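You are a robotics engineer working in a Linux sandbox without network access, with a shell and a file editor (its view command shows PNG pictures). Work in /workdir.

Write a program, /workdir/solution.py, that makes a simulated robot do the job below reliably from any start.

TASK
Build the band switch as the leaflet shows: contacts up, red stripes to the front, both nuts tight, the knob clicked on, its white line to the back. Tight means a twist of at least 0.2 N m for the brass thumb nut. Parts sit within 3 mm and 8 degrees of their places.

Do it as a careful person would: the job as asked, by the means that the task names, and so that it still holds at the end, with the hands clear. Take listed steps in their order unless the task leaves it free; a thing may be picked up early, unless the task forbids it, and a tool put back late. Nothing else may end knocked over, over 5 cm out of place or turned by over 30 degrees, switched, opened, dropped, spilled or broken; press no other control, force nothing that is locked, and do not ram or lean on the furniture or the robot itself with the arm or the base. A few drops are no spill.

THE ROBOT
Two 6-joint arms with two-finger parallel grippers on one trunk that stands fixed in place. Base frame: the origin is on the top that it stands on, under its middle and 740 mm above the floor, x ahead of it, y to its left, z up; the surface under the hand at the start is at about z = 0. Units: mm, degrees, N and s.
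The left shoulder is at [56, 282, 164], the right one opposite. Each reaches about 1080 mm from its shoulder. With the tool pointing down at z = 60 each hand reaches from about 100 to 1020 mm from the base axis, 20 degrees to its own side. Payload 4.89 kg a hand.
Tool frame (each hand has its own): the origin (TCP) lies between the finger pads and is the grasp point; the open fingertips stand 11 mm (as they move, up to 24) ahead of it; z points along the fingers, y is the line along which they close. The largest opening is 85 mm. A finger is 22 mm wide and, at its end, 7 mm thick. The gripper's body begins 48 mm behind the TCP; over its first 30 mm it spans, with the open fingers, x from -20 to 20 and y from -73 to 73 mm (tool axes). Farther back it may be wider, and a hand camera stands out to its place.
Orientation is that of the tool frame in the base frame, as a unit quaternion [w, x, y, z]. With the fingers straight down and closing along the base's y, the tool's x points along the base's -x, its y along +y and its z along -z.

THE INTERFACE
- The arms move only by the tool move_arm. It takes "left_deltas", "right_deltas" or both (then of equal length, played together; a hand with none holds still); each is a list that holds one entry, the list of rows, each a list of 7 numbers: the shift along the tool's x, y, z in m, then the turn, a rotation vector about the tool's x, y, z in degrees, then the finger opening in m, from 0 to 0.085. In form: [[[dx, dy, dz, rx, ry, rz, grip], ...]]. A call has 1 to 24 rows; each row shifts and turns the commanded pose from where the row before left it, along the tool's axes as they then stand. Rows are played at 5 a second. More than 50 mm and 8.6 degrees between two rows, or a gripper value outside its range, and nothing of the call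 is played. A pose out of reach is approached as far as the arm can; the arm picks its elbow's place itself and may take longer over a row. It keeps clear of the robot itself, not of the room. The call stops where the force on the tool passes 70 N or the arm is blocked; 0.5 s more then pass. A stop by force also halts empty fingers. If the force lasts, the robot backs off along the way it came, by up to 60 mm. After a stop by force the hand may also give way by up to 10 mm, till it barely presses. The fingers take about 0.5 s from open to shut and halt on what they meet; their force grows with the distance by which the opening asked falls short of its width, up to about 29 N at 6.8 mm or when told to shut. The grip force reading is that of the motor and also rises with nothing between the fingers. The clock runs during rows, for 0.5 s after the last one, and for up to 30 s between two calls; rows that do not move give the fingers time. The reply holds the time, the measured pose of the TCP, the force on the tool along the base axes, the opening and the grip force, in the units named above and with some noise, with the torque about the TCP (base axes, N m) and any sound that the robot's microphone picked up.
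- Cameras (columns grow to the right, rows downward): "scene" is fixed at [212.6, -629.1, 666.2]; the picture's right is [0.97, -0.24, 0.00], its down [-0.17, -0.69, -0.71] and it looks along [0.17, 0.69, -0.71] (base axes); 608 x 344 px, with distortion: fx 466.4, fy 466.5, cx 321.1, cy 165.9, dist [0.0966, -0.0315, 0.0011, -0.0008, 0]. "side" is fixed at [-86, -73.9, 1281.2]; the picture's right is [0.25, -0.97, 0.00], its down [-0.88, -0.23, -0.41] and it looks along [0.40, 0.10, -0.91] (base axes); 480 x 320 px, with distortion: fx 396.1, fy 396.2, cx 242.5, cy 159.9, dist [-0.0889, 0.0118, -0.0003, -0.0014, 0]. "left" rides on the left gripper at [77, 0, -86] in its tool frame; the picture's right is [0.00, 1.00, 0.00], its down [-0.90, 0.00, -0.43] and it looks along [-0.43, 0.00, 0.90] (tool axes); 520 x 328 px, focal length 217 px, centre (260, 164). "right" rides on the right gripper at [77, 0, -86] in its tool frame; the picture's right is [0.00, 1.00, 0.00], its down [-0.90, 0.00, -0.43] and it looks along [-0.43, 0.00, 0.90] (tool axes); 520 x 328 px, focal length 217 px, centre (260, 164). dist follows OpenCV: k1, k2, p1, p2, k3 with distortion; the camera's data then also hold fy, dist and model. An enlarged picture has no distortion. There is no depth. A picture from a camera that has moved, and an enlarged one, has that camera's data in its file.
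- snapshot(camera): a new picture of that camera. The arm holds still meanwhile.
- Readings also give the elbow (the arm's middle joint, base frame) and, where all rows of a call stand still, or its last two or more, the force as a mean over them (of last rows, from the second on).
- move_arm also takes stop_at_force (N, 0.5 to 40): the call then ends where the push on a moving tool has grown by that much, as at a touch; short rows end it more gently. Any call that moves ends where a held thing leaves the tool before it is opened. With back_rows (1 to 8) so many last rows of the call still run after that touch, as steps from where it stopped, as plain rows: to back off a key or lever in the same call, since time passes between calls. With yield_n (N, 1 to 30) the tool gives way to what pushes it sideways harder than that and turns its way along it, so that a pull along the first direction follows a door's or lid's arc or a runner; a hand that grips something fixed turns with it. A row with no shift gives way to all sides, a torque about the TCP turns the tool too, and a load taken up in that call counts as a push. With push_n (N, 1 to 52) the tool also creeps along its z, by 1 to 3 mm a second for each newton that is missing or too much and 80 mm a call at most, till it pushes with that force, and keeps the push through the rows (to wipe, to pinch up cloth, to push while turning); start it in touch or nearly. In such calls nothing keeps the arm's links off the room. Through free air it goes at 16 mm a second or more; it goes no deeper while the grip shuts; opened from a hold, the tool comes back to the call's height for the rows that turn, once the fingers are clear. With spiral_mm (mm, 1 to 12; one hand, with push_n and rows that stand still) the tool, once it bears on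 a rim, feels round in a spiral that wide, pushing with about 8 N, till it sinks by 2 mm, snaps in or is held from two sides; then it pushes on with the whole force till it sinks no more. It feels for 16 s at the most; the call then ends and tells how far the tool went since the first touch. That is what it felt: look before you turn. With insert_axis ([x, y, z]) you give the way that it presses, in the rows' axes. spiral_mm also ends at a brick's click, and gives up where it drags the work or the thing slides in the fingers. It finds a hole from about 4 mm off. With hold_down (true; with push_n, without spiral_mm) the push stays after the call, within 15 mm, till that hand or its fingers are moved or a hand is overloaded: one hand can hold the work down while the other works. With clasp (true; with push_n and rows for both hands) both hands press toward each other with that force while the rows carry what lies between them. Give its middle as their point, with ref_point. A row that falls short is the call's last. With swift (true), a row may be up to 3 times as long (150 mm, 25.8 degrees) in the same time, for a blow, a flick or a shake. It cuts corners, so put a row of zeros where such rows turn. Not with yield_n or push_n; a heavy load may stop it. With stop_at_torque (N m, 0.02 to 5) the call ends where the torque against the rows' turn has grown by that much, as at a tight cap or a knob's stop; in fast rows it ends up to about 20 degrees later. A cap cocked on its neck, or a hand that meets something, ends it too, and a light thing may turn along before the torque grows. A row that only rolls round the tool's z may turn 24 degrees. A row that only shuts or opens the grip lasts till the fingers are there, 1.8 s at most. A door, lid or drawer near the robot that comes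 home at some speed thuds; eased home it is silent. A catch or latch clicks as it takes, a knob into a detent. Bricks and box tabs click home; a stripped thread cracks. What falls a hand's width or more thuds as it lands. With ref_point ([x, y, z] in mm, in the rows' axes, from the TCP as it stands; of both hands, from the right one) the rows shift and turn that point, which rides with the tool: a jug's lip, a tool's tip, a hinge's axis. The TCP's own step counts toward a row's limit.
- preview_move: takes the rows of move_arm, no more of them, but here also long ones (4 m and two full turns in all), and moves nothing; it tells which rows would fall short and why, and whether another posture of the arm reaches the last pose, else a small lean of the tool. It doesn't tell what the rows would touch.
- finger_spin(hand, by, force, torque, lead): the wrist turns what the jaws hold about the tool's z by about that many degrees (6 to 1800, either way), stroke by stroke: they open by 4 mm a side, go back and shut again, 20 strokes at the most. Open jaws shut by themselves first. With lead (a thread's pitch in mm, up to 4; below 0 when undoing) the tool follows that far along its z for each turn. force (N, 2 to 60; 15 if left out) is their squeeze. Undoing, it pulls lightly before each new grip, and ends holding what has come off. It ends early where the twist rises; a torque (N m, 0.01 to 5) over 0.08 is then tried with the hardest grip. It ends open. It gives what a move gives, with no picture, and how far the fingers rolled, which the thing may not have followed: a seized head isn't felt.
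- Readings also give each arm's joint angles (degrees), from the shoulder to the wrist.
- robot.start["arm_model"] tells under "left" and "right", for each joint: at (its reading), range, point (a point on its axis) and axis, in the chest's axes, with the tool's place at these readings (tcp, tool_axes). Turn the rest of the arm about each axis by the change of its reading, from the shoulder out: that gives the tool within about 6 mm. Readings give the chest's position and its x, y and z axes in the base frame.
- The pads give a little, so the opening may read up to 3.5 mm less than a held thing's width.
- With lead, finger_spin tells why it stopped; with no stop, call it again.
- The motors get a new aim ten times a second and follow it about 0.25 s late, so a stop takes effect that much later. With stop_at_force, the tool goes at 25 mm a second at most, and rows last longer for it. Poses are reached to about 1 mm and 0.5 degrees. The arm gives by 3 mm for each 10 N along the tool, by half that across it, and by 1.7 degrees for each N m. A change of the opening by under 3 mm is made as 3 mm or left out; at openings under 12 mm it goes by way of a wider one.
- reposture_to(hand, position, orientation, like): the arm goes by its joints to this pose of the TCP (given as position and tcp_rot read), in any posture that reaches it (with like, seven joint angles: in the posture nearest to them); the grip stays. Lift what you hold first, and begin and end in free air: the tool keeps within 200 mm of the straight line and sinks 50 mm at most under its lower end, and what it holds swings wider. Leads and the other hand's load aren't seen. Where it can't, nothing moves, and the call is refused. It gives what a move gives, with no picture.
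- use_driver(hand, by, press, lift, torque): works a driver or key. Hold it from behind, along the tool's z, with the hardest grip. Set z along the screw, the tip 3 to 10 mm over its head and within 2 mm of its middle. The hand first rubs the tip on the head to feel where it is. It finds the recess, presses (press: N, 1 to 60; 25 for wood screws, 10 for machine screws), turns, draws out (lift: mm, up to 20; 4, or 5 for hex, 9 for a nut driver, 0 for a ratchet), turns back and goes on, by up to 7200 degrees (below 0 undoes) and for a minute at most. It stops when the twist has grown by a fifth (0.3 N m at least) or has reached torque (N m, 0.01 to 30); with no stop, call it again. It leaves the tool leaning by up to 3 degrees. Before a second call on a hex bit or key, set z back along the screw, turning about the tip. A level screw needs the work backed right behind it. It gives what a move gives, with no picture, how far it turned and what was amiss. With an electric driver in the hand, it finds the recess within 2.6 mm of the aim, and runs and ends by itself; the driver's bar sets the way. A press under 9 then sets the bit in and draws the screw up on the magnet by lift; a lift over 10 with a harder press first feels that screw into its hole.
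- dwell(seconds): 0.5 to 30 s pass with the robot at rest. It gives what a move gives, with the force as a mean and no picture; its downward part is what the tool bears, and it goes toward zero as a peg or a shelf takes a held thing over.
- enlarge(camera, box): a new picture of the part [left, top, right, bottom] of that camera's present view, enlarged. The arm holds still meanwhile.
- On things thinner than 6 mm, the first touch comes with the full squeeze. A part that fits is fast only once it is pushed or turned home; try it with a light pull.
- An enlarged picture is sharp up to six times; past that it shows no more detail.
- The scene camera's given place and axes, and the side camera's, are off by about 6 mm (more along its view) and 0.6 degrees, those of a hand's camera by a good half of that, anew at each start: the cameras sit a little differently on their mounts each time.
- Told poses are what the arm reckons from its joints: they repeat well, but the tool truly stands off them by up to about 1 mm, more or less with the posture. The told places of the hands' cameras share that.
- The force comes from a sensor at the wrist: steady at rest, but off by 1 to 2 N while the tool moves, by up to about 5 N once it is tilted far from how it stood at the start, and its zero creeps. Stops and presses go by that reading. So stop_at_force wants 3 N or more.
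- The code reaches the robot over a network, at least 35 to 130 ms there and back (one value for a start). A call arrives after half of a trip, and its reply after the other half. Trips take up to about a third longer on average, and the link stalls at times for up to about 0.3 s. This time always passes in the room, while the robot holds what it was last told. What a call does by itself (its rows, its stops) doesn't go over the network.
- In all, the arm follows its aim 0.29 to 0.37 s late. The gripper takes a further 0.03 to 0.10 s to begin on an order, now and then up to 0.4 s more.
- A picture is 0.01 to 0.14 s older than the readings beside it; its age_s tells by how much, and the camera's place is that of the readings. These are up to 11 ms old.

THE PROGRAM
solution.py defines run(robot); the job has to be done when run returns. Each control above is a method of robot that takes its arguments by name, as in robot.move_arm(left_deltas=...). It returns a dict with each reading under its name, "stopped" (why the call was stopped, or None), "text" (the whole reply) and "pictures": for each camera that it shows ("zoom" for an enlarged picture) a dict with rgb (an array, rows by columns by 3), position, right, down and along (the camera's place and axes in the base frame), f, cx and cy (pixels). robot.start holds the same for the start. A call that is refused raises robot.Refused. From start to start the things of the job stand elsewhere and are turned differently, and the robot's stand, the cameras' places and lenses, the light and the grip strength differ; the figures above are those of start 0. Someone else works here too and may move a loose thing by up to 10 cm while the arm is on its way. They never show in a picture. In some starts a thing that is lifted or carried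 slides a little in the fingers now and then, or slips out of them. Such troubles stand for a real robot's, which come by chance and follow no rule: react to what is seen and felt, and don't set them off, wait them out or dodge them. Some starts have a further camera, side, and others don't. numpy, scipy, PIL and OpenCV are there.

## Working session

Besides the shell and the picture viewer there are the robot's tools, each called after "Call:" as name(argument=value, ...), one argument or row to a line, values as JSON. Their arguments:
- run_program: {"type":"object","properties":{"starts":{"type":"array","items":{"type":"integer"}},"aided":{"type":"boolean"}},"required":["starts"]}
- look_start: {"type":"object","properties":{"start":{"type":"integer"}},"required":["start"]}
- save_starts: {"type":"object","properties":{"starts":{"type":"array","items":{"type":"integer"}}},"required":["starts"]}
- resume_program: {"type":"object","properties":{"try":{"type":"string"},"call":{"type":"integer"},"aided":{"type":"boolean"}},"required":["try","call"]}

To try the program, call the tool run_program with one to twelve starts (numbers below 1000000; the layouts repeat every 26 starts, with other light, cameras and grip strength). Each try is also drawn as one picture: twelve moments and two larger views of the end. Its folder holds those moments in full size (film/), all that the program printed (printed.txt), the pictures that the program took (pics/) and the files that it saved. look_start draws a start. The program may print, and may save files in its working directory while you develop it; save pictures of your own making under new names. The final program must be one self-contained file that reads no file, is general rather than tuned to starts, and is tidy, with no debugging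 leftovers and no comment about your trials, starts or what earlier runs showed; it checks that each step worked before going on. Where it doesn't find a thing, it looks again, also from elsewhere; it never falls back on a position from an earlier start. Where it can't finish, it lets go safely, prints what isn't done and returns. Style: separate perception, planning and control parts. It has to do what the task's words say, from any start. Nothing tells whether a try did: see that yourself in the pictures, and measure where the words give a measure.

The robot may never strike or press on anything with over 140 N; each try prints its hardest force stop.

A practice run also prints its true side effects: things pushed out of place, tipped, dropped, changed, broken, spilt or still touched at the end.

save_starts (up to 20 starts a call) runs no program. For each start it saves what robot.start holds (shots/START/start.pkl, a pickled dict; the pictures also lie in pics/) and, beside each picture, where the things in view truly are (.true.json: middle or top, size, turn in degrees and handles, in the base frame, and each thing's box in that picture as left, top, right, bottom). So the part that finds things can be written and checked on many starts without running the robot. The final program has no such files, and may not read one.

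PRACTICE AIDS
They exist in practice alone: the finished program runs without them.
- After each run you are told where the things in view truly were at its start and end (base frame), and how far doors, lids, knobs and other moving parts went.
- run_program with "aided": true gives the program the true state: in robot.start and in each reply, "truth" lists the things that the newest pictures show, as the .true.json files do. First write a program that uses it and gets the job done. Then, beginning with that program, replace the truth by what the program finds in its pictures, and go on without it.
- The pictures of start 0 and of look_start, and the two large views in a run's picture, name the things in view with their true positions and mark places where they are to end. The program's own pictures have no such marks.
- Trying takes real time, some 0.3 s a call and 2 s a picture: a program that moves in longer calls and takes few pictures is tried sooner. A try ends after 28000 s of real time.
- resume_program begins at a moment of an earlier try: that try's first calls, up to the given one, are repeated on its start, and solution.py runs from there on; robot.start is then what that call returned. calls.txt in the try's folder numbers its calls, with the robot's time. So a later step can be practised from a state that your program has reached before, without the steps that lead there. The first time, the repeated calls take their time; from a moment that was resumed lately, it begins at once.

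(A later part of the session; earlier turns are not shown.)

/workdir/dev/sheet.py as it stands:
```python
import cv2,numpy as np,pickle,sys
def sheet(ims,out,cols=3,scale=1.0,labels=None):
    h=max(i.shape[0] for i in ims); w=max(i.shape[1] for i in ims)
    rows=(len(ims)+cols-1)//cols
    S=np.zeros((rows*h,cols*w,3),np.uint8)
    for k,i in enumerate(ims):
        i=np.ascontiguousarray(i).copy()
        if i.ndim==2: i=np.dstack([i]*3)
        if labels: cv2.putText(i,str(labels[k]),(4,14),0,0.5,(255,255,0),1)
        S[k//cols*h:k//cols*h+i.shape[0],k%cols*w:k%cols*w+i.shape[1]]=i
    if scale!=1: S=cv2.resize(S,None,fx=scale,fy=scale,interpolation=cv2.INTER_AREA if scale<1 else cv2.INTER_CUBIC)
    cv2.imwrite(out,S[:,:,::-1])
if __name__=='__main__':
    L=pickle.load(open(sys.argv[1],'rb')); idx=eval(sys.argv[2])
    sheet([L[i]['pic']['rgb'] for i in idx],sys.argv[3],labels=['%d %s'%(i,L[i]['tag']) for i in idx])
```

```bash
cd /workdir; cat src/d_control.py
```

```text
# ======================================================================================= control

TIGHTENING_TORQUE = .3
THREAD_PITCH = .8


class Trouble(Exception):
    """A step did not go as planned."""


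class Hand:
    """One arm with its gripper and its camera."""

    def __init__(self, robot, side):
        self.robot, self.side, self.reply = robot, side, robot.start
        self.opening, self.mount, self.mat, self.frame, self.survey_views = 85., CAMERA_MOUNT, None, None, []
        self.joint_signs = np.round(vec(*robot.start['arm_model'][side]['axis'])[[0, -1], 2])
        self.yaw_offset = Aim.of(self.pose, 0).angles[0] - self.wrist_yaw

    def read(self, name):
        return np.array(self.reply[self.side + '_' + name], float)

    @property
    def pose(self):
        return Pose(self.read('position'), Rotation.from_quat(np.roll(self.read('tcp_rot'), -1)).as_matrix())

    @property
    def wrist_yaw(self):
        return self.read('joint angles')[[0, -1]] @ self.joint_signs

    @property
    def aim(self):
        return Aim.of(self.pose, self.wrist_yaw + self.yaw_offset)

    @property
    def gap(self):
        return float(self.read('finger_gap'))

    def play(self, rows, **options):
        """Plays rows and tells why they were stopped, if they were."""
        for i in range(0, len(rows), 24):
            self.reply = self.robot.move_arm(**{self.side + '_deltas': [rows[i:i + 24]]}, **options)
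            if self.reply['stopped']:
                break
        return self.reply['stopped']

    def still(self, count=1):
        return [[0.] * 6 + [self.opening / 1000]] * count

    def move(self, *aims, step=40., turn=8.):
        """A move through free air that has to arrive."""
        stopped = self.play(rows_through([self.aim, *aims], self.opening, step, turn) + self.still())
        if stopped or norm(self.pose.p - aims[-1].p) > 8:
            raise Trouble('the %s hand did not arrive (%s)' % (self.side, stopped or 'out of reach'))

    def settle(self, aim, within=.3):
        for _ in range(3):
            self.move(aim)
            if norm(self.pose.p - aim.p) < within:
                break

    def travel(self, goal, height=TRAVEL_HEIGHT):
        self.move(*route(self.aim, goal, height))

    def shift(self, by, step=10., **options):
        """Shifts the tool in the base frame, and tells why it was stopped, if it was."""
        aim = self.aim
        return self.play(rows_through([aim, Aim(aim.p + by, aim.angles)], self.opening, step, 8.), **options)

    def set_opening(self, opening):
        self.opening = opening
        self.play(self.still())

    def reaches(self, *aims):
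        rows = rows_through([self.aim, *aims], self.opening, 400., 60.)
        return len(rows) <= 24 and 'short' not in self.robot.preview_move(**{self.side + '_deltas': [rows]})['text']

    def can_travel(self, *goals):
        return self.reaches(*(aim for a, b in zip((self.aim, *goals), goals) for aim in route(a, b, TRAVEL_HEIGHT)))

    def pixels(self, points):
        """Where the whole picture of the camera shows these points."""
        lens = self.robot.start['pictures'][self.side]
        d = (self.pose @ self.mount).inverse().at(points)
        return d[:, :2] / np.maximum(d[:, 2:], 1.) * lens['f'] + (lens['cx'], lens['cy'])

    def enlarged(self, middle, width):
        size = vec(*self.robot.start['pictures'][self.side]['rgb'].shape[1::-1])
        half = size / 2 * np.clip(width / size[0], 1 / 6, 1)
        middle = np.clip(middle, half, size - half)
        box_ = [int(round(v)) for v in (*(middle - half), *(middle + half))]
        return self.robot.enlarge(camera=self.side, box=box_)['pictures']['zoom']

    def look(self, point, radius):
        """An enlarged view that holds a ball of this radius about point."""
        middle, rim = self.pixels([point, point + radius * (self.pose @ self.mount).R[:, 0]])
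        return View(self.enlarged(middle, 3.2 * norm(rim - middle)), self.pose.p, self.mount, self.mat)

    def panorama(self, middle, half):
        """A sharp view of a part of the table, joined from enlarged pictures that leave the fingers out."""
        columns = self.pixels([(middle[0], middle[1] + y, 0) for y in (-half[1], half[1])])[:, 0]
        left, right = np.clip(np.sort(columns), 0, 520)
        tiles = [self.enlarged((u, v), 174) for v in (55, 150)
                 for u in np.linspace(left + 87, right - 87, int(np.ceil((right - left) / 170)))]
        view = View(stitch(tiles), self.pose.p, self.mount)
        self.mat = view.mat
        return view


class Builder:
    """Works through the leaflet."""

    def __init__(self, robot):
        self.robot = robot
        self.hands = {side: Hand(robot, side) for side in ('right', 'left')}
        self.todo, self.loose, self.failed_grasps = list(LEAFLET), [], []
        self.active, self.frame, self.held, self.taken_from = None, None, None, None

    # ------------------------------------------------------------------------------- looking about

    def use(self, side):
        """The hand of this side, once the other is out of its way."""
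        if self.active and self.active.side != side:
            self.park(self.active)
        self.active = self.hands[side]
        return self.active

    @staticmethod
    def park(hand):
        start, goal = hand.aim.at_least(TRAVEL_HEIGHT), Aim(vec(*PARKS[hand.side]), np.zeros(3))
        hand.move(start, start.at_least(230), goal)

    def get_ready(self):
        """Parks the hands, finds the frame and calibrates each hand's camera on it."""
        for hand in self.hands.values():
            hand.travel(Aim(vec(*PARKS[hand.side]), np.zeros(3)), 340)
        for side, middle in SURVEYS:
            hand = self.use(side)
            hand.move(survey_aims(middle)[side == 'right'])
            self.frame = find_frame([hand.panorama(middle, SURVEY_AREA)], middle, SURVEY_AREA)
            if self.frame:
                break
        else:
            raise Trouble('the frame was not found')
        for side in ('right', 'left'):
            self.calibrate(self.use(side))

    def calibrate(self, hand):
        views = []
        for height in (0, 30):
            for aim in calibration_aims(self.frame):
                if hand.reaches(aim.raised(height)):
                    hand.move(aim.raised(height))
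                    hand.play(hand.still())
                    views.append(hand.look(self.frame.p + 30 * UP, 75))
            result = calibrate(views, self.frame)
            if result:
                hand.mount, hand.frame = result
                self.frame = hand.frame
                return
        raise Trouble("the %s hand's camera could not be calibrated" % hand.side)

    def survey(self, side, middle, with_fallen=True):
        """Looks at an area from two places and brings the list of loose parts up to date."""
        hand, views = self.use(side), []
        for aim in sorted(survey_aims(middle), key=lambda aim: norm(aim.p - hand.pose.p)):
            if hand.can_travel(aim):
                hand.travel(aim)
                views.append(hand.panorama(middle, SURVEY_AREA))
        if views:
            kinds = {step.kind for step in self.todo}
            kinds |= {FALLEN[kind] for kind in kinds if with_fallen and kind in FALLEN}
            hand.survey_views, seen = views, find_parts(views, kinds, middle, SURVEY_AREA, self.frame)
            self.loose = seen + [old for old in self.loose
                                 if np.any(abs(old.pose.p[:2] - middle) > vec(*SURVEY_AREA) - 50)
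                                 and not any(new.covers(old.pose.p, 3) for new in seen)]

    def parts_of(self, kind):
        """The loose parts of a kind; if none is known, it looks for them."""
        surveys = iter(SURVEYS[1::-1] + SURVEYS[2:] if kind.flat else SURVEYS)
        while not any(kind in (part.kind, part.kind.upright) for part in self.loose):
            survey = next(surveys, None)
            if not survey:
                raise Trouble('no %s was found' % kind.name)
            self.survey(*survey)
        return [part for part in self.loose if kind in (part.kind, part.kind.upright)]

    def sight_posts(self, hand, plan, step):
        """Looks at the posts from where the part will be set in, which takes out the arm's own errors."""
        aim = plan.place(hand.frame, step, CARRY_HEIGHT + 6)
        hand.travel(aim, aim.p[2])
        view = hand.look(hand.frame.at((0, step.y / 2, ROD_TOP)), 60)
        frame = track_frame(view, hand.frame, covered=step.seat > 78)
        if not frame:
            raise Trouble('the posts are not where they were')
        hand.frame = frame

    @staticmethod
    def sees_in_place(hand, step, height):
        """Checks that the step's part sits at this height, if need be from several sides."""
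        target = hand.frame.at((0, step.y, height + step.kind.height))
        for aim in checking_aims(target, 90 * np.sign(hand.aim.angles[0])):
            if hand.can_travel(aim):
                hand.travel(aim)
                if sits_at(hand.look(target, step.kind.length / 2 + 12), hand.frame, step, height):
                    return True
        return False

    # ---------------------------------------------------------------------------- taking and placing

    def choose(self, step):
        """A part for this step and a plan for it that the arm can carry out."""
        options = [(plan, part) for part in self.parts_of(step.kind)
                   for plan in plans_for(part, step, self.frame, [p for p in self.loose if p is not part],
                                         self.failed_grasps)]
        for plan, part in sorted(options, key=lambda option: option[0].cost):
            hand = self.use(plan.side)
            place = [] if part.kind.upright else [plan.place(hand.frame, step, release_height(step))]
            if hand.can_travel(plan.take(part), *place):
                return plan, part
        raise Trouble('the %s is out of reach' % step.kind.name)

    def take(self, hand, plan, part):
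        kind = part.kind
        hand.opening = plan.opening
        hand.travel(plan.take(part).raised(25 + kind.height))
        seen = look_closely(hand.look(part.pose.p + kind.height * UP, kind.length / 2 + 12), part)
        self.loose.remove(part)
        aim = plan.take(seen or part)
        self.failed_grasps.append(aim.pose)
        if not seen:
            raise Trouble('the %s is no longer where it was' % kind.name)
        hand.settle(aim.raised(kind.height + 12), .5)
        if hand.shift(aim.p - hand.pose.p, 4., stop_at_force=6) and hand.pose.p[2] > aim.p[2] + 3:
            raise Trouble('something is in the way of the fingers at the %s' % kind.name)
        hand.set_opening(0)
        self.check_hold(hand, kind)
        self.failed_grasps.pop()
        self.held, self.taken_from = kind, hand.aim
        hand.shift(14 * UP, 4.)
        self.check_hold(hand, kind)

    @staticmethod
    def check_hold(hand, kind):
        if not kind.width - 4 < hand.gap < kind.width + 3:
            raise Trouble('the %s is not in the fingers' % kind.name)

    def put_down(self, hand, lean):
        """Lowers the held part onto a bare spot of the mat, or back to where it was taken."""
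        aims = set_down_aims(hand.survey_views, self.taken_from.p[:2], lean, self.frame, self.loose)
        aims = islice(aims, 0 if self.held.flat else 30)
        hand.travel(next(filter(hand.can_travel, aims), self.taken_from.raised(20)))
        hand.shift(-33 * UP, 1.5, stop_at_force=4)
        self.held = None

    def let_go(self):
        """Puts down what the hand holds and draws the hand up."""
        hand = self.active
        if self.held and hand.gap > 5:
            self.put_down(hand, self.taken_from.angles[1])
        self.held = None
        if hand.opening < 5 < hand.gap:
            hand.set_opening(min(hand.gap + 12, 85))
        hand.move(hand.aim.at_least(TRAVEL_HEIGHT))

    def line_up(self, hand, plan, step):
        """Brings the held part over its post, going by how it now sits in the fingers."""
        kind = step.kind
        for _ in range(3):
            self.check_hold(hand, kind)
            view = hand.look((hand.pose @ plan.grip).at(kind.height * UP), kind.length / 2 + 8)
            grip, quality = held_pose(view, kind, plan.grip)
            if quality < .4:
                raise Trouble('the %s was not made out in the fingers' % kind.name)
            moved = norm(grip.p - plan.grip.p) > 2.5 or angle_between(grip, plan.grip) > 4
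            plan.grip = grip
            hand.settle(plan.place(hand.frame, step, step.post_top + (8 if moved else 3)))
            if not moved:
                return

    @staticmethod
    def height_of(hand, plan):
        return (hand.pose @ plan.grip).p[2] - hand.frame.p[2]

    def lower(self, hand, plan, step, leeway):
        """Slides the held part down its post. Where it catches, it is eased sideways. False if it is not on."""
        goal, entered = release_height(step), step.post_top - 2.2
        for count in range(14):
            nudge = euler(137.5 * count) @ vec(.45 * np.sqrt(count), 0, 0)
            aim = plan.place(hand.frame, step, self.height_of(hand, plan))
            hand.shift((aim.p - hand.pose.p + nudge) * (1, 1, 0))
            hand.shift((goal - 1.5 - self.height_of(hand, plan)) * UP, 2., stop_at_force=6)
            self.check_hold(hand, step.kind)
            height = self.height_of(hand, plan)
            if height < min(goal + leeway, entered) or (count > 3 and height > entered):
                break
            hand.shift(1.5 * UP)
        return height < entered

    def set_in(self, hand, plan, step):
        planned = plan.grip
        hand.travel(plan.place(hand.frame, step, step.post_top + 10), plan.place(hand.frame, step, CARRY_HEIGHT).p[2])
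        for _ in range(2):
            self.line_up(hand, plan, step)
            if self.lower(hand, plan, step, 2.2 + norm(plan.grip.p - planned.p)):
                self.held = None
                hand.set_opening(plan.opening)
                return
            hand.shift((step.post_top + 10 - self.height_of(hand, plan)) * UP, 4.)
        raise Trouble('the %s does not go on' % step)

    def bring(self, step):
        """Gets the step's part onto its post, in as many goes as it takes. A fallen one is stood up first."""
        self.failed_grasps = []
        for _ in range(8):
            plan, part = self.choose(step)
            hand = self.use(plan.side)
            try:
                if part.kind.upright:
                    self.take(hand, plan, part)
                    self.put_down(hand, -LEAN if plan.lean else 0)
                else:
                    self.sight_posts(hand, plan, step)
                    self.take(hand, plan, part)
                    self.set_in(hand, plan, step)
                    return
            except Trouble as trouble:
                print('Looking again: %s.' % trouble)
            fell_over_frame = hand.gap < 5 and norm((hand.pose.p - self.frame.p)[:2]) < 70
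            self.let_go()
            if fell_over_frame and self.sees_in_place(hand, step, step.rest):
                return
            self.survey(*min(SURVEYS[:2], key=lambda survey: norm(hand.pose.p[:2] - survey[1])))
        raise Trouble('the %s could not be set in' % step)

    # ----------------------------------------------------------------------------------- fastening

    def tighten(self, hand, step):
        """Runs a nut down its thread, and tells whether the twist rose to the torque."""
        hand.opening = NUT.width + 12
        aim = Aim(hand.frame.at((0, step.y, step.rest + 3 + fingertip(NUT.width))), vec(90 * np.sign(step.y), 0, 0))
        hand.travel(aim.raised(14))
        hand.settle(aim.raised(14))
        hand.shift(aim.p - hand.pose.p, 3., stop_at_force=6)
        for _ in range(5):
            hand.reply = self.robot.finger_spin(hand=hand.side, by=1800, force=15, torque=TIGHTENING_TORQUE,
                                                lead=THREAD_PITCH)
            if hand.reply['stopped']:
                break
        tight = 'torque' in (hand.reply['stopped'] or '')
        hand.shift(45 * UP)
        return tight

    @staticmethod
    def press_home(hand, step):
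        """Presses the knob down with the shut fingertips, and tells whether it clicked."""
        top = hand.frame.at((0, 0, step.seat + KNOB.height + fingertip(0)))
        aim = Aim(top, vec(90 * np.sign(hand.aim.angles[0]), 0, 0))
        hand.opening = 0
        hand.travel(aim.raised(7))
        for force in (25, 35):
            hand.shift(-21 * UP, 1., stop_at_force=force)
            clicked = 'snap' in str(hand.reply.get('heard'))
            hand.move(aim.raised(7))
            if clicked:
                break
        hand.opening = KNOB.width + 16
        return clicked

    def fasten(self, hand, step):
        action, fast = self.tighten if step.kind is NUT else self.press_home, False
        for _ in range(3):
            fast = action(hand, step) or fast
            if fast and self.sees_in_place(hand, step, step.seat):
                return
        raise Trouble('the %s is not fast' % step)

    # --------------------------------------------------------------------------------- the whole job

    def do(self, step):
        self.bring(step)
        if not self.sees_in_place(self.active, step, step.rest):
            raise Trouble('the %s does not sit right' % step)
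        if step.rest > step.seat:
            self.fasten(self.active, step)

    def build(self):
        self.get_ready()
        for side, middle in SURVEYS[1::-1]:
            self.survey(side, middle, with_fallen=False)
        while self.todo:
            self.do(self.todo[0])
            self.todo.pop(0)


def run(robot):
    builder = Builder(robot)
    try:
        builder.build()
        print('The band switch is built.')
    except (Trouble, robot.Refused) as trouble:
        print('Stopped: %s. Not done: %s.' % (trouble, ', '.join(map(str, builder.todo))))
    try:
        if builder.active:
            builder.let_go()
            builder.park(builder.active)
    except (Trouble, robot.Refused) as trouble:
        print('The hand is not parked: %s.' % trouble)
```

```bash
cd /workdir; cat dev/dbg.py dev/x_torque.py dev/tr.sh dev/x_notight.py; grep -H -E "ROLL|TRY" runs/020_*/trace.txt | cut -c1-400
```

```text
# ---- debug wrapper
import pickle as _pk, traceback as _tb
_S={'robot':None,'truth':None,'tag':'','n':0,'t':0}
def _note(*a):
    with open('trace.txt','a') as f: print('[%d %.0f]'%(_S['n'],_S['t']),*a,file=f)
def _log(**k):
    with open('log.pkl','ab') as f: _pk.dump(k,f)
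np.set_printoptions(suppress=True,linewidth=200,precision=2)
class _R:
    def __init__(s,r): s._r=r; s.start=r.start; s.Refused=r.Refused
    def __getattr__(s,n):
        f=getattr(s._r,n)
        def g(**k):
            r=f(**k); _S['n']+=1; _S['t']=r.get('time',_S['t'])
            if 'truth' in r: _S['truth']=r['truth']
            if n in('move_arm','finger_spin','dwell'):
                sd=k.get('hand') or ('left' if 'left_deltas' in k else 'right')
                o={a:b for a,b in k.items() if 'deltas' not in a}
                if o or r['stopped'] or r.get('heard'):
                    _note('   ',n,sd,o,'p',r[sd+'_position'],'F',r[sd+'_contact_force'],'T',r[sd+'_ft_torque'],'gap',r[sd+'_finger_gap'],r[sd+'_gripper_force'],'STOP' if r['stopped'] else '',r['stopped'] or '',r.get('heard',''),r.get('fingers rolled',''))
            if n=='preview_move' and 'short' in r['text']: _note('    preview',r['text'][:150].replace('\n',' '))
            return r
        return g
_vi=View.__init__
def _vinit(s,picture,tcp,mount,mat=None):
    _vi(s,picture,tcp,mount,mat); _S['v']=_S.get('v',-1)+1; s.id=_S['v']
    pic=dict(picture); pic['rgb']=cv2.imencode('.png',pic['rgb'])[1]
    _log(what='view',id=s.id,pic=pic,tcp=tcp,mount=(mount.p,mount.R),mat=mat,truth=_S['truth'],tag=_S['tag'],n=_S['n'])
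View.__init__=_vinit
def _ser(x):
    if isinstance(x,View): return ('view',x.id)
    if isinstance(x,Pose): return ('pose',x.p,x.R)
    if isinstance(x,Kind): return ('kind',x.name)
    if isinstance(x,Step): return ('step',[y is x for y in LEAFLET].index(True))
    if isinstance(x,Part): return ('part',x.kind.name,x.pose.p,x.pose.R,x.quality)
    if isinstance(x,(list,tuple,set)): return [_ser(i) for i in x]
    return x
def _show(x):
    if isinstance(x,View): return 'v%d'%x.id
    if isinstance(x,Pose): return '%s yaw %.1f tilt %.1f'%(x.p,x.yaw,x.tilt)
    if isinstance(x,Kind): return x.name
    if isinstance(x,Part): return '<%s %s q%.2f>'%(x.kind.name,_show(x.pose),x.quality)
    if isinstance(x,Plan): return '<%s take %.0f place %.0f cost %.1f lean %.0f>'%(x.side,x.take_yaw,x.place_yaw,x.cost,np.degrees(np.arccos(-x.grip.R[2,2])))
    if isinstance(x,Hand): return x.side
    if isinstance(x,(list,tuple)): return '('+', '.join(_show(i) for i in x)+')'
    if isinstance(x,float): return '%.2f'%x
    if isinstance(x,(Builder,set)): return ''
    return str(x)
def _wrapf(name):
    f=globals()[name]
    def g(*a,**k):
        r=f(*a,**k); _log(what=name,args=_ser(a),res=_ser(r),n=_S['n'])
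        if name=='held_pose':
            v=a[0]; e,m=v.tool@a[2],v.tool@r[0]
            _note('  held',_show(v),a[1].name,'shift',m.p-e.p,'turn',Rotation.from_matrix(m.R@e.R.T).as_rotvec(degrees=True),'q %.2f'%r[1])
        elif name=='look_closely': _note('  close',_show(a[0]),_show(r),r and r.pose.p-a[1].pose.p)
        elif name=='track_frame': _note('  track',_show(a[0]),r and r.p-a[1].p,r and '%.2f'%(r.yaw-a[1].yaw))
        elif name=='sits_at': _note('  sits',_show(a[0]),a[2],a[3],r)
        else: _note(' ',name,_show(a[0]),_show(r))
        return r
    globals()[name]=g
for _n in ('calibrate','find_frame','find_parts','look_closely','held_pose','track_frame','sits_at'): _wrapf(_n)
def _wrapm(name,show=False):
    f=Builder.__dict__[name]
    def g(s,*a,**k):
        _S['tag']=name+' '+(s.todo[0].kind.name if s.todo else '')
        if name=='do': _note('DO',a[0])
        try: r=f.__get__(s)(*a,**k)
        except Trouble as e: _note('  TROUBLE in',name,e); raise
        if show: _note('  ',name,_show(r))
        return r
    setattr(Builder,name,g)
for _n in ('do','take','line_up','survey','sight_posts','let_go','put_down'): _wrapm(_n)
for _n in ('choose','lower','tighten','press_home'): _wrapm(_n,True)
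_run=run
def run(robot):
    try: _run(_R(robot))
    except Exception: print(_tb.format_exc()[-1200:]); _note(_tb.format_exc())

_t0=Builder.tighten
def _tighten(self,hand,step):
    r=_t0(self,hand,step)
    if step.y<0: return r
    hand.shift(-45*UP); 
    hand.set_opening(0); hand.play(hand.still(2)); z=hand.read('ft_torque')[2]; out=[]
    for k in range(8):
        hand.play([[0,0,0,0,0,.5,0]]+hand.still(2)); out.append(round(hand.read('ft_torque')[2]-z,2))
    _note('ROLL',hand.read('gripper_force'),*out)
    hand.set_opening(38)
    for t in (.35,.45,.6,.8,1.2):
        hand.reply=self.robot.finger_spin(hand=hand.side,by=120,force=15,torque=t,lead=.8); _note('TRY',t,hand.reply['text'][:300].replace('\n','|'))
    hand.shift(45*UP)
    return r
Builder.tighten=_tighten
_sp=Builder.sight_posts
def _sight(self,hand,plan,step):
    _sp(self,hand,plan,step)
    if step.kind.width<20: _note('ABSENT',self.sees_in_place(hand,step,step.rest))
Builder.sight_posts=_sight
#!/bin/bash
# compact trace
sed -e "s/move_arm //; s/{'stop_at_force': \([0-9]*\)}/sf\1/; s/STOP the push on the tool[^[]*/STOP /; s/ T \[[^]]*\]//; s/  */ /g; s/\[ /[/g" runs/$1/trace.txt | grep -v "find_parts\|calibrate\|find_frame" | cut -c1-${2:-170}

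Builder.tighten=lambda self,hand,step:None
runs/020_start101/trace.txt:[413 893] ROLL 44.0 0.09 0.07 0.11 0.14 0.15 0.14 0.18 0.18
runs/020_start101/trace.txt:[415 906] TRY 0.35 time: 905.9|left_position: [499.5, 330.2, 448.9]|left_tcp_rot: [-0.001, 0.0, 1.0, 0.0]|left_contact_force: [-0.1, 0.1, -0.2]|left_mean force: [-0.06, 0.23, -0.07]|left_ft_torque: [-0.01, -0.02, 0.02]|left_finger_gap: 72.3|left_gripper_force: 0.1|left_joint angles: [-5.8, -6.6, 0.0, 81.1, 74.3, 90.0,
runs/020_start101/trace.txt:[416 918] TRY 0.45 time: 917.6|left_position: [499.5, 330.2, 448.9]|left_tcp_rot: [-0.001, 0.0, 1.0, 0.0]|left_contact_force: [-0.1, 0.3, -0.2]|left_mean force: [-0.03, 0.21, -0.07]|left_ft_torque: [-0.05, -0.03, 0.02]|left_finger_gap: 72.3|left_gripper_force: 0.0|left_joint angles: [-5.8, -6.6, 0.0, 81.1, 74.3, 90.0,
runs/020_start101/trace.txt:[417 930] TRY 0.6 time: 929.7|left_position: [499.5, 330.2, 448.9]|left_tcp_rot: [-0.001, 0.0, 1.0, 0.0]|left_contact_force: [-0.1, 0.3, 0.0]|left_mean force: [-0.05, 0.22, -0.08]|left_ft_torque: [-0.04, -0.02, 0.02]|left_finger_gap: 72.3|left_gripper_force: 0.0|left_joint angles: [-5.8, -6.6, 0.0, 81.1, 74.3, 90.0, 
runs/020_start101/trace.txt:[418 945] TRY 0.8 time: 945.3|left_position: [499.5, 330.2, 448.9]|left_tcp_rot: [-0.001, 0.0, 1.0, 0.0]|left_contact_force: [-0.2, 0.3, 0.0]|left_mean force: [-0.08, 0.22, 0.05]|left_ft_torque: [-0.05, -0.05, 0.02]|left_finger_gap: 72.3|left_gripper_force: 0.1|left_joint angles: [-5.8, -6.6, 0.0, 81.1, 74.3, 90.0, -
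runs/020_start101/trace.txt:[419 968] TRY 1.2 time: 967.9|left_position: [499.5, 330.2, 448.9]|left_tcp_rot: [-0.001, 0.0, 1.0, 0.0]|left_contact_force: [0.0, 0.4, 0.0]|left_mean force: [-0.03, 0.22, -0.04]|left_ft_torque: [-0.05, -0.02, 0.03]|left_finger_gap: 72.3|left_gripper_force: 0.0|left_joint angles: [-5.8, -6.6, 0.0, 81.1, 74.3, 90.0, -
runs/020_start104/trace.txt:[510 1000] ROLL 34.9 0.1 0.12 0.15 0.13 0.2 0.21 0.19 0.22
runs/020_start104/trace.txt:[512 1012] TRY 0.35 time: 1012.3|left_position: [499.8, 327.8, 452.8]|left_tcp_rot: [-0.001, 0.001, 1.0, 0.003]|left_contact_force: [0.1, 0.8, -0.1]|left_mean force: [-0.02, 0.79, -0.12]|left_ft_torque: [-0.13, 0.0, 0.0]|left_finger_gap: 72.4|left_gripper_force: 0.0|left_joint angles: [-5.3, -6.4, 0.0, 80.3, 73.8, 90.4
runs/020_start104/trace.txt:[513 1024] TRY 0.45 time: 1024.0|left_position: [499.8, 327.8, 452.8]|left_tcp_rot: [-0.001, 0.001, 1.0, 0.003]|left_contact_force: [0.2, 0.8, -0.4]|left_mean force: [-0.03, 0.78, -0.18]|left_ft_torque: [-0.11, 0.03, -0.01]|left_finger_gap: 72.4|left_gripper_force: 0.1|left_joint angles: [-5.3, -6.4, 0.0, 80.3, 73.8, 9
runs/020_start104/trace.txt:[514 1033] TRY 0.6 time: 1032.6|left_position: [499.8, 327.8, 452.8]|left_tcp_rot: [-0.001, 0.001, 1.0, 0.003]|left_contact_force: [0.0, 0.9, -0.1]|left_mean force: [-0.03, 0.76, -0.17]|left_ft_torque: [-0.13, 0.0, -0.01]|left_finger_gap: 72.4|left_gripper_force: 0.0|left_joint angles: [-5.3, -6.4, 0.0, 80.3, 73.8, 90
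runs/020_start104/trace.txt:[515 1053] TRY 0.8 time: 1053.4|left_position: [499.8, 327.8, 452.8]|left_tcp_rot: [-0.001, 0.001, 1.0, 0.003]|left_contact_force: [-0.1, 0.8, 0.0]|left_mean force: [-0.11, 0.83, -0.18]|left_ft_torque: [-0.12, -0.02, -0.01]|left_finger_gap: 72.4|left_gripper_force: 0.0|left_joint angles: [-5.3, -6.4, 0.0, 80.3, 73.8, 
runs/020_start104/trace.txt:[516 1075] TRY 1.2 time: 1074.6|left_position: [499.8, 327.8, 452.8]|left_tcp_rot: [-0.001, 0.001, 1.0, 0.003]|left_contact_force: [-0.2, 1.0, 0.0]|left_mean force: [-0.15, 0.87, -0.17]|left_ft_torque: [-0.14, -0.04, -0.01]|left_finger_gap: 72.4|left_gripper_force: 0.0|left_joint angles: [-5.3, -6.4, 0.0, 80.3, 73.8, 
runs/020_start107/trace.txt:[429 892] ROLL 24.7 0.08 0.12 0.19 0.19 0.18 0.21 0.24 0.22
runs/020_start107/trace.txt:[431 909] TRY 0.35 time: 908.6|left_position: [499.3, 331.4, 449.0]|left_tcp_rot: [0.0, -0.002, 1.0, 0.0]|left_contact_force: [-0.4, 0.4, -0.6]|left_mean force: [-0.13, 0.49, -0.44]|left_ft_torque: [-0.04, -0.08, 0.01]|left_finger_gap: 72.5|left_gripper_force: 0.1|left_joint angles: [-6.0, -6.7, 0.0, 81.2, 74.4, 90.0,
runs/020_start107/trace.txt:[432 930] TRY 0.45 time: 930.4|left_position: [499.3, 331.4, 449.0]|left_tcp_rot: [0.0, -0.002, 1.0, 0.0]|left_contact_force: [-0.1, 0.7, -0.7]|left_mean force: [-0.21, 0.55, -0.42]|left_ft_torque: [-0.08, -0.04, 0.02]|left_finger_gap: 72.5|left_gripper_force: 0.0|left_joint angles: [-6.0, -6.7, 0.0, 81.2, 74.4, 90.0,
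runs/020_start107/trace.txt:[433 952] TRY 0.6 time: 952.1|left_position: [499.3, 331.4, 449.0]|left_tcp_rot: [0.0, -0.002, 1.0, 0.0]|left_contact_force: [-0.4, 1.0, -0.4]|left_mean force: [-0.2, 0.61, -0.43]|left_ft_torque: [-0.12, -0.09, 0.02]|left_finger_gap: 72.5|left_gripper_force: 0.1|left_joint angles: [-6.0, -6.7, 0.0, 81.2, 74.4, 90.0, 
runs/020_start107/trace.txt:[434 974] TRY 0.8 time: 973.9|left_position: [499.3, 331.4, 449.0]|left_tcp_rot: [0.0, -0.002, 1.0, 0.0]|left_contact_force: [-0.2, 0.7, -0.4]|left_mean force: [-0.24, 0.57, -0.4]|left_ft_torque: [-0.09, -0.06, 0.01]|left_finger_gap: 72.5|left_gripper_force: 0.1|left_joint angles: [-6.0, -6.7, 0.0, 81.2, 74.4, 90.0, 
runs/020_start107/trace.txt:[435 995] TRY 1.2 time: 995.0|left_position: [499.3, 331.4, 449.0]|left_tcp_rot: [0.0, -0.002, 1.0, 0.0]|left_contact_force: [-0.2, 0.6, -0.4]|left_mean force: [-0.3, 0.62, -0.43]|left_ft_torque: [-0.06, -0.05, 0.01]|left_finger_gap: 72.5|left_gripper_force: 0.0|left_joint angles: [-6.0, -6.7, 0.0, 81.2, 74.4, 90.0, 
runs/020_start124/trace.txt:[420 912] ROLL 23.9 0.09 0.08 0.14 0.15 0.17 0.18 0.18 0.19
runs/020_start124/trace.txt:[422 925] TRY 0.35 time: 925.1|left_position: [500.5, 331.5, 449.1]|left_tcp_rot: [0.001, 0.0, 1.0, -0.001]|left_contact_force: [0.0, -0.5, -0.2]|left_mean force: [0.01, -0.5, -0.18]|left_ft_torque: [0.07, -0.01, 0.01]|left_finger_gap: 72.4|left_gripper_force: 0.0|left_joint angles: [-6.1, -6.6, 0.0, 81.1, 74.5, 89.9,
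runs/020_start124/trace.txt:[423 934] TRY 0.45 time: 933.8|left_position: [500.5, 331.5, 449.1]|left_tcp_rot: [0.001, 0.0, 1.0, -0.001]|left_contact_force: [0.0, -0.3, 0.0]|left_mean force: [0.02, -0.41, -0.19]|left_ft_torque: [0.04, 0.01, 0.02]|left_finger_gap: 72.4|left_gripper_force: 0.1|left_joint angles: [-6.1, -6.6, 0.0, 81.1, 74.5, 89.9, 
runs/020_start124/trace.txt:[424 950] TRY 0.6 time: 949.9|left_position: [500.5, 331.5, 449.1]|left_tcp_rot: [0.001, 0.0, 1.0, -0.001]|left_contact_force: [0.1, -0.5, -0.2]|left_mean force: [0.01, -0.42, -0.14]|left_ft_torque: [0.07, 0.04, 0.0]|left_finger_gap: 72.4|left_gripper_force: 0.2|left_joint angles: [-6.1, -6.6, 0.0, 81.1, 74.5, 89.9, 
runs/020_start124/trace.txt:[425 966] TRY 0.8 time: 965.8|left_position: [500.5, 331.5, 449.1]|left_tcp_rot: [0.001, 0.0, 1.0, -0.001]|left_contact_force: [0.1, -0.6, -0.1]|left_mean force: [0.04, -0.39, -0.14]|left_ft_torque: [0.07, 0.02, 0.0]|left_finger_gap: 72.4|left_gripper_force: 0.0|left_joint angles: [-6.1, -6.6, 0.0, 81.1, 74.5, 89.9, 
runs/020_start124/trace.txt:[426 981] TRY 1.2 time: 981.4|left_position: [500.5, 331.5, 449.1]|left_tcp_rot: [0.001, 0.0, 1.0, -0.001]|left_contact_force: [0.0, -0.4, -0.1]|left_mean force: [0.03, -0.43, -0.17]|left_ft_torque: [0.05, 0.01, 0.0]|left_finger_gap: 72.4|left_gripper_force: 0.0|left_joint angles: [-6.1, -6.6, 0.0, 81.1, 74.5, 89.9, 
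runs/020_start125/trace.txt:[430 887] ROLL 28.4 0.11 0.13 0.16 0.19 0.2 0.23 0.21 0.23
runs/020_start125/trace.txt:[432 900] TRY 0.35 time: 899.8|left_position: [501.5, 330.3, 448.6]|left_tcp_rot: [-0.001, 0.002, 1.0, -0.002]|left_contact_force: [-0.2, 0.2, 0.7]|left_mean force: [-0.21, 0.07, 0.63]|left_ft_torque: [-0.05, -0.02, -0.01]|left_finger_gap: 72.4|left_gripper_force: 0.0|left_joint angles: [-5.9, -6.4, 0.0, 80.9, 74.4, 8
runs/020_start125/trace.txt:[433 924] TRY 0.45 time: 923.7|left_position: [501.5, 330.3, 448.6]|left_tcp_rot: [-0.001, 0.002, 1.0, -0.002]|left_contact_force: [-0.1, -0.1, 0.7]|left_mean force: [-0.17, 0.07, 0.63]|left_ft_torque: [-0.01, -0.01, -0.01]|left_finger_gap: 72.4|left_gripper_force: 0.1|left_joint angles: [-5.9, -6.4, 0.0, 80.9, 74.4, 
runs/020_start125/trace.txt:[434 939] TRY 0.6 time: 939.3|left_position: [501.5, 330.3, 448.6]|left_tcp_rot: [-0.001, 0.002, 1.0, -0.002]|left_contact_force: [0.0, 0.2, 0.5]|left_mean force: [-0.02, 0.15, 0.59]|left_ft_torque: [-0.05, 0.01, -0.02]|left_finger_gap: 72.4|left_gripper_force: 0.0|left_joint angles: [-5.9, -6.4, 0.0, 80.9, 74.4, 89.
runs/020_start125/trace.txt:[435 956] TRY 0.8 time: 955.7|left_position: [501.5, 330.3, 448.6]|left_tcp_rot: [-0.001, 0.002, 1.0, -0.002]|left_contact_force: [-0.1, 0.3, 0.7]|left_mean force: [-0.11, 0.2, 0.58]|left_ft_torque: [-0.07, 0.0, -0.01]|left_finger_gap: 72.4|left_gripper_force: 0.0|left_joint angles: [-5.9, -6.4, 0.0, 80.9, 74.4, 89.8
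runs/020_start125/trace.txt:[436 972] TRY 1.2 time: 971.8|left_position: [501.5, 330.3, 448.6]|left_tcp_rot: [-0.001, 0.002, 1.0, -0.002]|left_contact_force: [-0.1, 0.2, 0.7]|left_mean force: [-0.16, 0.1, 0.57]|left_ft_torque: [-0.04, -0.01, -0.02]|left_finger_gap: 72.4|left_gripper_force: 0.1|left_joint angles: [-5.9, -6.4, 0.0, 80.9, 74.4, 89
```

```bash
cd /workdir; grep -H -E "ABSENT" runs/020_*/trace.txt | cut -c1-200 | head -60; cat dev/dv.py
```

```text
runs/020_start101/trace.txt:[80 92] ABSENT False
runs/020_start101/trace.txt:[116 143] ABSENT False
runs/020_start101/trace.txt:[173 234] ABSENT False
runs/020_start101/trace.txt:[207 281] ABSENT False
runs/020_start101/trace.txt:[264 367] ABSENT False
runs/020_start101/trace.txt:[299 410] ABSENT False
runs/020_start104/trace.txt:[80 93] ABSENT False
runs/020_start104/trace.txt:[119 147] ABSENT False
runs/020_start104/trace.txt:[180 242] ABSENT False
runs/020_start104/trace.txt:[221 296] ABSENT False
runs/020_start104/trace.txt:[282 386] ABSENT False
runs/020_start104/trace.txt:[317 430] ABSENT False
runs/020_start107/trace.txt:[80 90] ABSENT False
runs/020_start107/trace.txt:[114 137] ABSENT False
runs/020_start107/trace.txt:[173 228] ABSENT False
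runs/020_start107/trace.txt:[219 286] ABSENT False
runs/020_start107/trace.txt:[278 374] ABSENT False
runs/020_start107/trace.txt:[312 416] ABSENT False
runs/020_start111/trace.txt:[80 94] ABSENT False
runs/020_start111/trace.txt:[137 167] ABSENT False
runs/020_start111/trace.txt:[197 262] ABSENT False
runs/020_start111/trace.txt:[235 313] ABSENT False
runs/020_start111/trace.txt:[295 403] ABSENT False
runs/020_start124/trace.txt:[80 96] ABSENT False
runs/020_start124/trace.txt:[116 147] ABSENT False
runs/020_start124/trace.txt:[175 243] ABSENT False
runs/020_start124/trace.txt:[211 293] ABSENT False
runs/020_start124/trace.txt:[271 385] ABSENT False
runs/020_start124/trace.txt:[304 428] ABSENT False
runs/020_start125/trace.txt:[80 91] ABSENT False
runs/020_start125/trace.txt:[119 142] ABSENT False
runs/020_start125/trace.txt:[182 238] ABSENT False
runs/020_start125/trace.txt:[215 282] ABSENT False
runs/020_start125/trace.txt:[277 373] ABSENT False
runs/020_start125/trace.txt:[310 414] ABSENT False
import sys,glob,pickle,json,time
sys.path.insert(0,'dev')
from sheet import sheet
for f in sorted(glob.glob('src/[a-z]_*.py')): exec(compile(open(f).read(),f,'exec'))
np.set_printoptions(suppress=True,linewidth=200,precision=2)
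def loadlog(f):
    out=[]
    with open(f,'rb') as h:
        while 1:
            try: o=pickle.load(h); out+=o if isinstance(o,list) else [o]
            except EOFError: return out
def mk(l,mount=CAMERA_MOUNT): return View(l['pic'],np.array(l['last'][l['side']+'_position']),mount)
def draw(v,*sets):
    im=v.rgb.copy()
    for P in sets:
        for u in v.project(P):
            if np.abs(u).max()<5000: cv2.circle(im,(int(u[0]*16-8),int(u[1]*16-8)),14,(255,0,255),-1,cv2.LINE_AA,4)
    return im
def over(v,pose,kind): return pose.at(kind.edges(pose.inverse().at(v.camera.p))[:,:3])
def ortho(v,pose,hx,hy,res,z):
    X,Y=np.meshgrid(np.arange(-hx,hx+1e-6,res),np.arange(-hy,hy+1e-6,res))
    uv=(v.project(pose.at(np.stack([X,Y,0*X+z],-1)))-.5).astype(np.float32)
    return cv2.remap(v.rgb,uv[...,0],uv[...,1],cv2.INTER_CUBIC)
KINDS={k.name:k for k in (BRASS_SPACER,LONG_SPACER,WHITE_WAFER,BROWN_WAFER,DIAL,NUT,KNOB,FRAME,*FALLEN.values())}
TN={'dial plate':'blue dial plate','thumb nut':'brass thumb nut','knob':'pointer knob'}
class Run:
    def __init__(s,d):
        s.d=d; s.L=loadlog(d+'/log.pkl'); s.V={l['id']:l for l in s.L if l['what']=='view'}
    def view(s,i):
        l=s.V[i]; pic=dict(l['pic']); pic['rgb']=cv2.imdecode(pic['rgb'],1)
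        v=View(pic,l['tcp'],Pose(*l['mount']),l['mat']); v.id=i; v.truth=l['truth']; v.tag=l['tag']; return v
    def de(s,x):
        if isinstance(x,tuple):
            if x[0]=='view': return s.view(x[1])
            if x[0]=='pose': return Pose(x[1],x[2])
            if x[0]=='step': return LEAFLET[x[1]]
            if x[0]=='kind': return KINDS[x[1]]
            if x[0]=='part': return Part(KINDS[x[1]],Pose(x[2],x[3]),x[4])
        if isinstance(x,list): return [s.de(i) for i in x]
        return x
    def calls(s,name): 
        for l in s.L:
            if l['what']==name: yield s.de(l['args']),s.de(l['res'])
def start_truth(n):
    T={}
    for f in glob.glob('shots/%d/pics/*.true.json'%(n%26)):
        j=json.load(open(f)); j=j['things'] if isinstance(j,dict) else j
        for t in j: T[t['name'],tuple(t['centre'])]=t
    return list(T.values())
def runs(pat): return sorted(glob.glob('runs/'+pat),key=lambda d:(d[:8],int(d.split('start')[1])))
```

```bash
cd /workdir; for r in 101 107 124; do grep -h "finger_spin" runs/020_start$r/trace.txt | sed -e 's/ p \[[^]]*\]//; s/F \[[^]]*\]//' | cut -c1-330; echo; done
```

```text
[369 574]     finger_spin right {'hand': 'right', 'by': 1800, 'force': 15, 'torque': 0.3, 'lead': 0.8}  T [-0.04, -0.06, 0.03] gap 35.5 0.0    920.0
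[370 636]     finger_spin right {'hand': 'right', 'by': 1800, 'force': 15, 'torque': 0.3, 'lead': 0.8}  T [-0.07, -0.04, 0.03] gap 35.5 0.1    900.0
[371 680]     finger_spin right {'hand': 'right', 'by': 1800, 'force': 15, 'torque': 0.3, 'lead': 0.8}  T [-0.05, -0.07, 0.04] gap 35.5 0.0 STOP the twist at the wrist rose to the torque asked for  361.0
[399 780]     finger_spin right {'hand': 'right', 'by': 1800, 'force': 15, 'torque': 0.3, 'lead': 0.8}  T [-0.07, -0.08, 0.02] gap 38.4 0.1    1090.0
[400 842]     finger_spin right {'hand': 'right', 'by': 1800, 'force': 15, 'torque': 0.3, 'lead': 0.8}  T [-0.09, 0.02, 0.01] gap 38.4 0.0    900.0
[401 876]     finger_spin right {'hand': 'right', 'by': 1800, 'force': 15, 'torque': 0.3, 'lead': 0.8}  T [-0.02, -0.05, 0.01] gap 38.7 0.1 STOP the twist at the wrist rose to the torque asked for  211.0
[415 906]     finger_spin right {'hand': 'right', 'by': 120, 'force': 15, 'torque': 0.35, 'lead': 0.8}  T [-0.08, 0.02, 0.01] gap 35.5 0.2 STOP the twist at the wrist rose to the torque asked for  0.0
[416 918]     finger_spin right {'hand': 'right', 'by': 120, 'force': 15, 'torque': 0.45, 'lead': 0.8}  T [-0.02, -0.04, 0.02] gap 35.5 0.1 STOP the twist at the wrist rose to the torque asked for  12.0
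[417 930]     finger_spin right {'hand': 'right', 'by': 120, 'force': 15, 'torque': 0.6, 'lead': 0.8}  T [-0.06, 0.0, 0.01] gap 36.0 0.0 STOP the twist at the wrist rose to the torque asked for  7.0
[418 945]     finger_spin right {'hand': 'right', 'by': 120, 'force': 15, 'torque': 0.8, 'lead': 0.8}  T [-0.08, -0.01, 0.02] gap 36.0 0.1    120.0
[419 968]     finger_spin right {'hand': 'right', 'by': 120, 'force': 15, 'torque': 1.2, 'lead': 0.8}  T [-0.07, -0.05, 0.01] gap 38.1 0.1    120.0

[385 578]     finger_spin right {'hand': 'right', 'by': 1800, 'force': 15, 'torque': 0.3, 'lead': 0.8}  T [0.0, -0.01, 0.01] gap 38.0 0.1    920.0
[386 639]     finger_spin right {'hand': 'right', 'by': 1800, 'force': 15, 'torque': 0.3, 'lead': 0.8}  T [0.02, 0.0, 0.02] gap 38.0 0.1    900.0
[387 683]     finger_spin right {'hand': 'right', 'by': 1800, 'force': 15, 'torque': 0.3, 'lead': 0.8}  T [0.01, 0.02, 0.01] gap 36.0 0.0 STOP the twist at the wrist rose to the torque asked for  361.0
[415 780]     finger_spin right {'hand': 'right', 'by': 1800, 'force': 15, 'torque': 0.3, 'lead': 0.8}  T [0.01, -0.02, 0.01] gap 36.0 0.0    1090.0
[416 842]     finger_spin right {'hand': 'right', 'by': 1800, 'force': 15, 'torque': 0.3, 'lead': 0.8}  T [-0.01, -0.03, 0.0] gap 36.0 0.0    900.0
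[417 876]     finger_spin right {'hand': 'right', 'by': 1800, 'force': 15, 'torque': 0.3, 'lead': 0.8}  T [0.03, -0.1, 0.0] gap 36.0 0.1 STOP the twist at the wrist rose to the torque asked for  201.0
[431 909]     finger_spin right {'hand': 'right', 'by': 120, 'force': 15, 'torque': 0.35, 'lead': 0.8}  T [0.02, -0.09, 0.01] gap 36.5 0.0    120.0
[432 930]     finger_spin right {'hand': 'right', 'by': 120, 'force': 15, 'torque': 0.45, 'lead': 0.8}  T [-0.01, -0.04, -0.01] gap 38.5 0.0    120.0
[433 952]     finger_spin right {'hand': 'right', 'by': 120, 'force': 15, 'torque': 0.6, 'lead': 0.8}  T [0.06, -0.01, 0.0] gap 38.5 0.0    120.0
[434 974]     finger_spin right {'hand': 'right', 'by': 120, 'force': 15, 'torque': 0.8, 'lead': 0.8}  T [0.02, 0.05, 0.0] gap 38.5 0.2    120.0
[435 995]     finger_spin right {'hand': 'right', 'by': 120, 'force': 15, 'torque': 1.2, 'lead': 0.8}  T [0.03, -0.02, 0.01] gap 38.5 0.0    120.0

[372 593]     finger_spin right {'hand': 'right', 'by': 1800, 'force': 15, 'torque': 0.3, 'lead': 0.8}  T [-0.1, 0.01, 0.0] gap 38.4 0.1    920.0
[373 654]     finger_spin right {'hand': 'right', 'by': 1800, 'force': 15, 'torque': 0.3, 'lead': 0.8}  T [-0.03, 0.01, 0.01] gap 38.4 0.1    900.0
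[374 700]     finger_spin right {'hand': 'right', 'by': 1800, 'force': 15, 'torque': 0.3, 'lead': 0.8}  T [0.04, 0.08, 0.01] gap 38.7 0.1 STOP the twist at the wrist rose to the torque asked for  414.0
[406 802]     finger_spin right {'hand': 'right', 'by': 1800, 'force': 15, 'torque': 0.3, 'lead': 0.8}  T [-0.1, 0.07, 0.01] gap 38.0 0.0    1090.0
[407 863]     finger_spin right {'hand': 'right', 'by': 1800, 'force': 15, 'torque': 0.3, 'lead': 0.8}  T [-0.07, 0.09, 0.01] gap 36.0 0.0    900.0
[408 896]     finger_spin right {'hand': 'right', 'by': 1800, 'force': 15, 'torque': 0.3, 'lead': 0.8}  T [-0.07, 0.09, 0.0] gap 36.0 0.0 STOP the twist at the wrist rose to the torque asked for  202.0
[422 925]     finger_spin right {'hand': 'right', 'by': 120, 'force': 15, 'torque': 0.35, 'lead': 0.8}  T [-0.08, 0.16, 0.01] gap 36.0 0.1 STOP the twist at the wrist rose to the torque asked for  1.0
[423 934]     finger_spin right {'hand': 'right', 'by': 120, 'force': 15, 'torque': 0.45, 'lead': 0.8}  T [-0.03, 0.1, 0.02] gap 36.4 0.0    120.0
[424 950]     finger_spin right {'hand': 'right', 'by': 120, 'force': 15, 'torque': 0.6, 'lead': 0.8}  T [-0.06, 0.08, 0.01] gap 38.4 0.1    120.0
[425 966]     finger_spin right {'hand': 'right', 'by': 120, 'force': 15, 'torque': 0.8, 'lead': 0.8}  T [-0.02, 0.11, -0.01] gap 38.4 0.0    120.0
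[426 981]     finger_spin right {'hand': 'right', 'by': 120, 'force': 15, 'torque': 1.2, 'lead': 0.8}  T [-0.11, 0.06, 0.0] gap 38.4 0.1    120.0
```

```bash
cd /workdir; dev/tr.sh 020_start111 150 | tail -45; grep -h "sits" runs/020_*/trace.txt | awk '{$1="";$2="";$4="";print}' | sort | uniq -c
```

```text
[250 337] right sf6 p [300.8, 100.1, 73.2] F [-1.9, -1.1, -1.1] gap 14.0 35.4 
[251 339] right sf6 p [300.3, 100.3, 60.8] F [-1.9, -1.4, 2.6] gap 14.0 35.8 
[251 339] lower True
[255 343] sits v48 long white spacer on the left rod 33 True
[255 343] DO brown wafer
[257 348] choose (<left take -104 place -90 cost 0.4 lean 35>, <brown wafer [165.56 282.01 18. ] yaw 165.9 tilt 0.0 q0.90>)
[259 352] track v49 [0.28 0.14 0. ] 0.23
[261 356] close v50 <brown wafer [167. 282.32 18. ] yaw 165.9 tilt 0.0 q0.87> [1.44 0.31 0. ]
[265 361] left sf6 p [166.0, 276.7, 33.0] F [1.5, -0.6, 3.1] gap 72.4 0.1 
[269 367] held v51 brown wafer shift [0.58 0.1 -0.3 ] turn [0.01 -0.11 -0.27] q 0.85
[274 377] left sf6 p [300.9, 43.2, 75.3] F [0.9, -0.5, 3.1] gap 56.0 35.8 
[275 379] left sf6 p [300.9, 43.1, 68.0] F [0.9, 0.3, 4.1] gap 56.0 35.4 
[275 379] lower True
[279 382] sits v52 brown wafer 53 True
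[279 382] DO long white spacer on the right rod
[281 388] choose (<right take -90 place -90 cost 1.0 lean 35>, <long white spacer [367.15 -212.59 8. ] yaw 0.0 tilt 0.0 q0.76>)
[283 392] track v53 [0.25 -0.41 0. ] -0.33
[286 394] sits v54 long white spacer on the right rod 58 False
[289 397] sits v55 long white spacer on the right rod 58 False
[292 400] sits v56 long white spacer on the right rod 58 False
[295 403] sits v57 long white spacer on the right rod 58 False
[295 403] ABSENT False
[297 406] close v58 <long white spacer [366.5 -212.62 8. ] yaw 0.0 tilt 0.0 q0.92> [-0.65 -0.03 0. ]
[301 412] right sf6 p [366.4, -221.1, 35.4] F [2.6, 0.5, 1.7] gap 30.0 0.0 
[305 417] held v59 long white spacer shift [0.67 -0.48 -0. ] turn [-0. 0. 0.] q 0.93
[310 424] right sf6 p [299.6, 2.3, 104.3] F [2.8, 0.5, 2.1] gap 14.0 36.0 STOP stopped in row 11 (right hand): the force on the tool changed by as muc
[313 428] right sf6 p [299.7, 2.3, 104.3] F [2.9, 0.1, 2.1] gap 14.0 35.4 STOP stopped in row 4 (right hand): the force on the tool changed by as much
[316 431] right sf6 p [299.5, 0.6, 104.1] F [2.9, 0.0, 2.3] gap 14.0 35.8 STOP stopped in row 4 (right hand): the force on the tool changed by as much
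[319 434] right sf6 p [300.8, 2.1, 104.4] F [2.3, -0.5, 1.5] gap 14.0 35.5 STOP stopped in row 3 (right hand): the force on the tool changed by as muc
[322 437] right sf6 p [298.8, 2.3, 104.3] F [3.1, -0.2, 1.8] gap 14.0 36.1 STOP stopped in row 4 (right hand): the force on the tool changed by as muc
[325 440] right sf6 p [300.6, 1.2, 104.4] F [2.9, 0.1, 2.4] gap 14.0 35.9 STOP stopped in row 4 (right hand): the force on the tool changed by as much
[328 443] right sf6 p [299.5, 2.4, 104.5] F [2.6, 0.0, 2.2] gap 14.0 36.3 STOP stopped in row 3 (right hand): the force on the tool changed by as much
[331 446] right sf6 p [299.6, 0.6, 104.3] F [2.6, 0.0, 2.4] gap 14.0 36.0 STOP stopped in row 3 (right hand): the force on the tool changed by as much
[334 450] right sf6 p [300.5, 2.0, 104.3] F [2.7, -0.3, 2.4] gap 14.0 36.0 STOP stopped in row 3 (right hand): the force on the tool changed by as muc
[337 453] right sf6 p [298.9, 2.1, 104.3] F [3.1, 0.2, 2.2] gap 14.0 35.7 STOP stopped in row 4 (right hand): the force on the tool changed by as much
[340 456] right sf6 p [300.7, 1.1, 104.3] F [2.5, 0.8, 1.8] gap 14.0 36.0 STOP stopped in row 3 (right hand): the force on the tool changed by as much
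[343 459] right sf6 p [300.0, 2.0, 104.3] F [2.6, -0.1, 2.0] gap 14.0 35.7 STOP stopped in row 3 (right hand): the force on the tool changed by as muc
[346 462] right sf6 p [298.9, 1.3, 104.6] F [2.6, -0.2, 2.2] gap 14.0 35.9 STOP stopped in row 4 (right hand): the force on the tool changed by as muc
[349 465] right sf6 p [301.1, 1.2, 104.5] F [2.7, 0.1, 2.3] gap 14.0 35.8 STOP stopped in row 4 (right hand): the force on the tool changed by as much
[350 466] lower True
[354 470] sits v60 long white spacer on the right rod 58 False
[357 472] sits v61 long white spacer on the right rod 58 False
[360 475] sits v62 long white spacer on the right rod 58 False
[363 478] sits v63 long white spacer on the right rod 58 False
[363 478] TROUBLE in do the long white spacer on the right rod does not sit right
      6   sits  brown wafer 53 True
      5   sits  dial plate 78 True
      1   sits  knob 87 False
      5   sits  knob 87 True
      5   sits  knob 88.6 True
     24   sits  long white spacer on the left rod 33 False
      6   sits  long white spacer on the left rod 33 True
     20   sits  long white spacer on the left rod 58 False
      5   sits  long white spacer on the left rod 58 True
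     24   sits  long white spacer on the right rod 33 False
      6   sits  long white spacer on the right rod 33 True
     28   sits  long white spacer on the right rod 58 False
      5   sits  long white spacer on the right rod 58 True
     24   sits  short brass spacer on the left rod 14 False
      6   sits  short brass spacer on the left rod 14 True
     24   sits  short brass spacer on the right rod 14 False
      6   sits  short brass spacer on the right rod 14 True
      5   sits  thumb nut on the left rod 81 True
      5   sits  thumb nut on the left rod 85.6 True
      5   sits  thumb nut on the right rod 81 True
      5   sits  thumb nut on the right rod 85.6 True
      6   sits  white wafer 28 True
```

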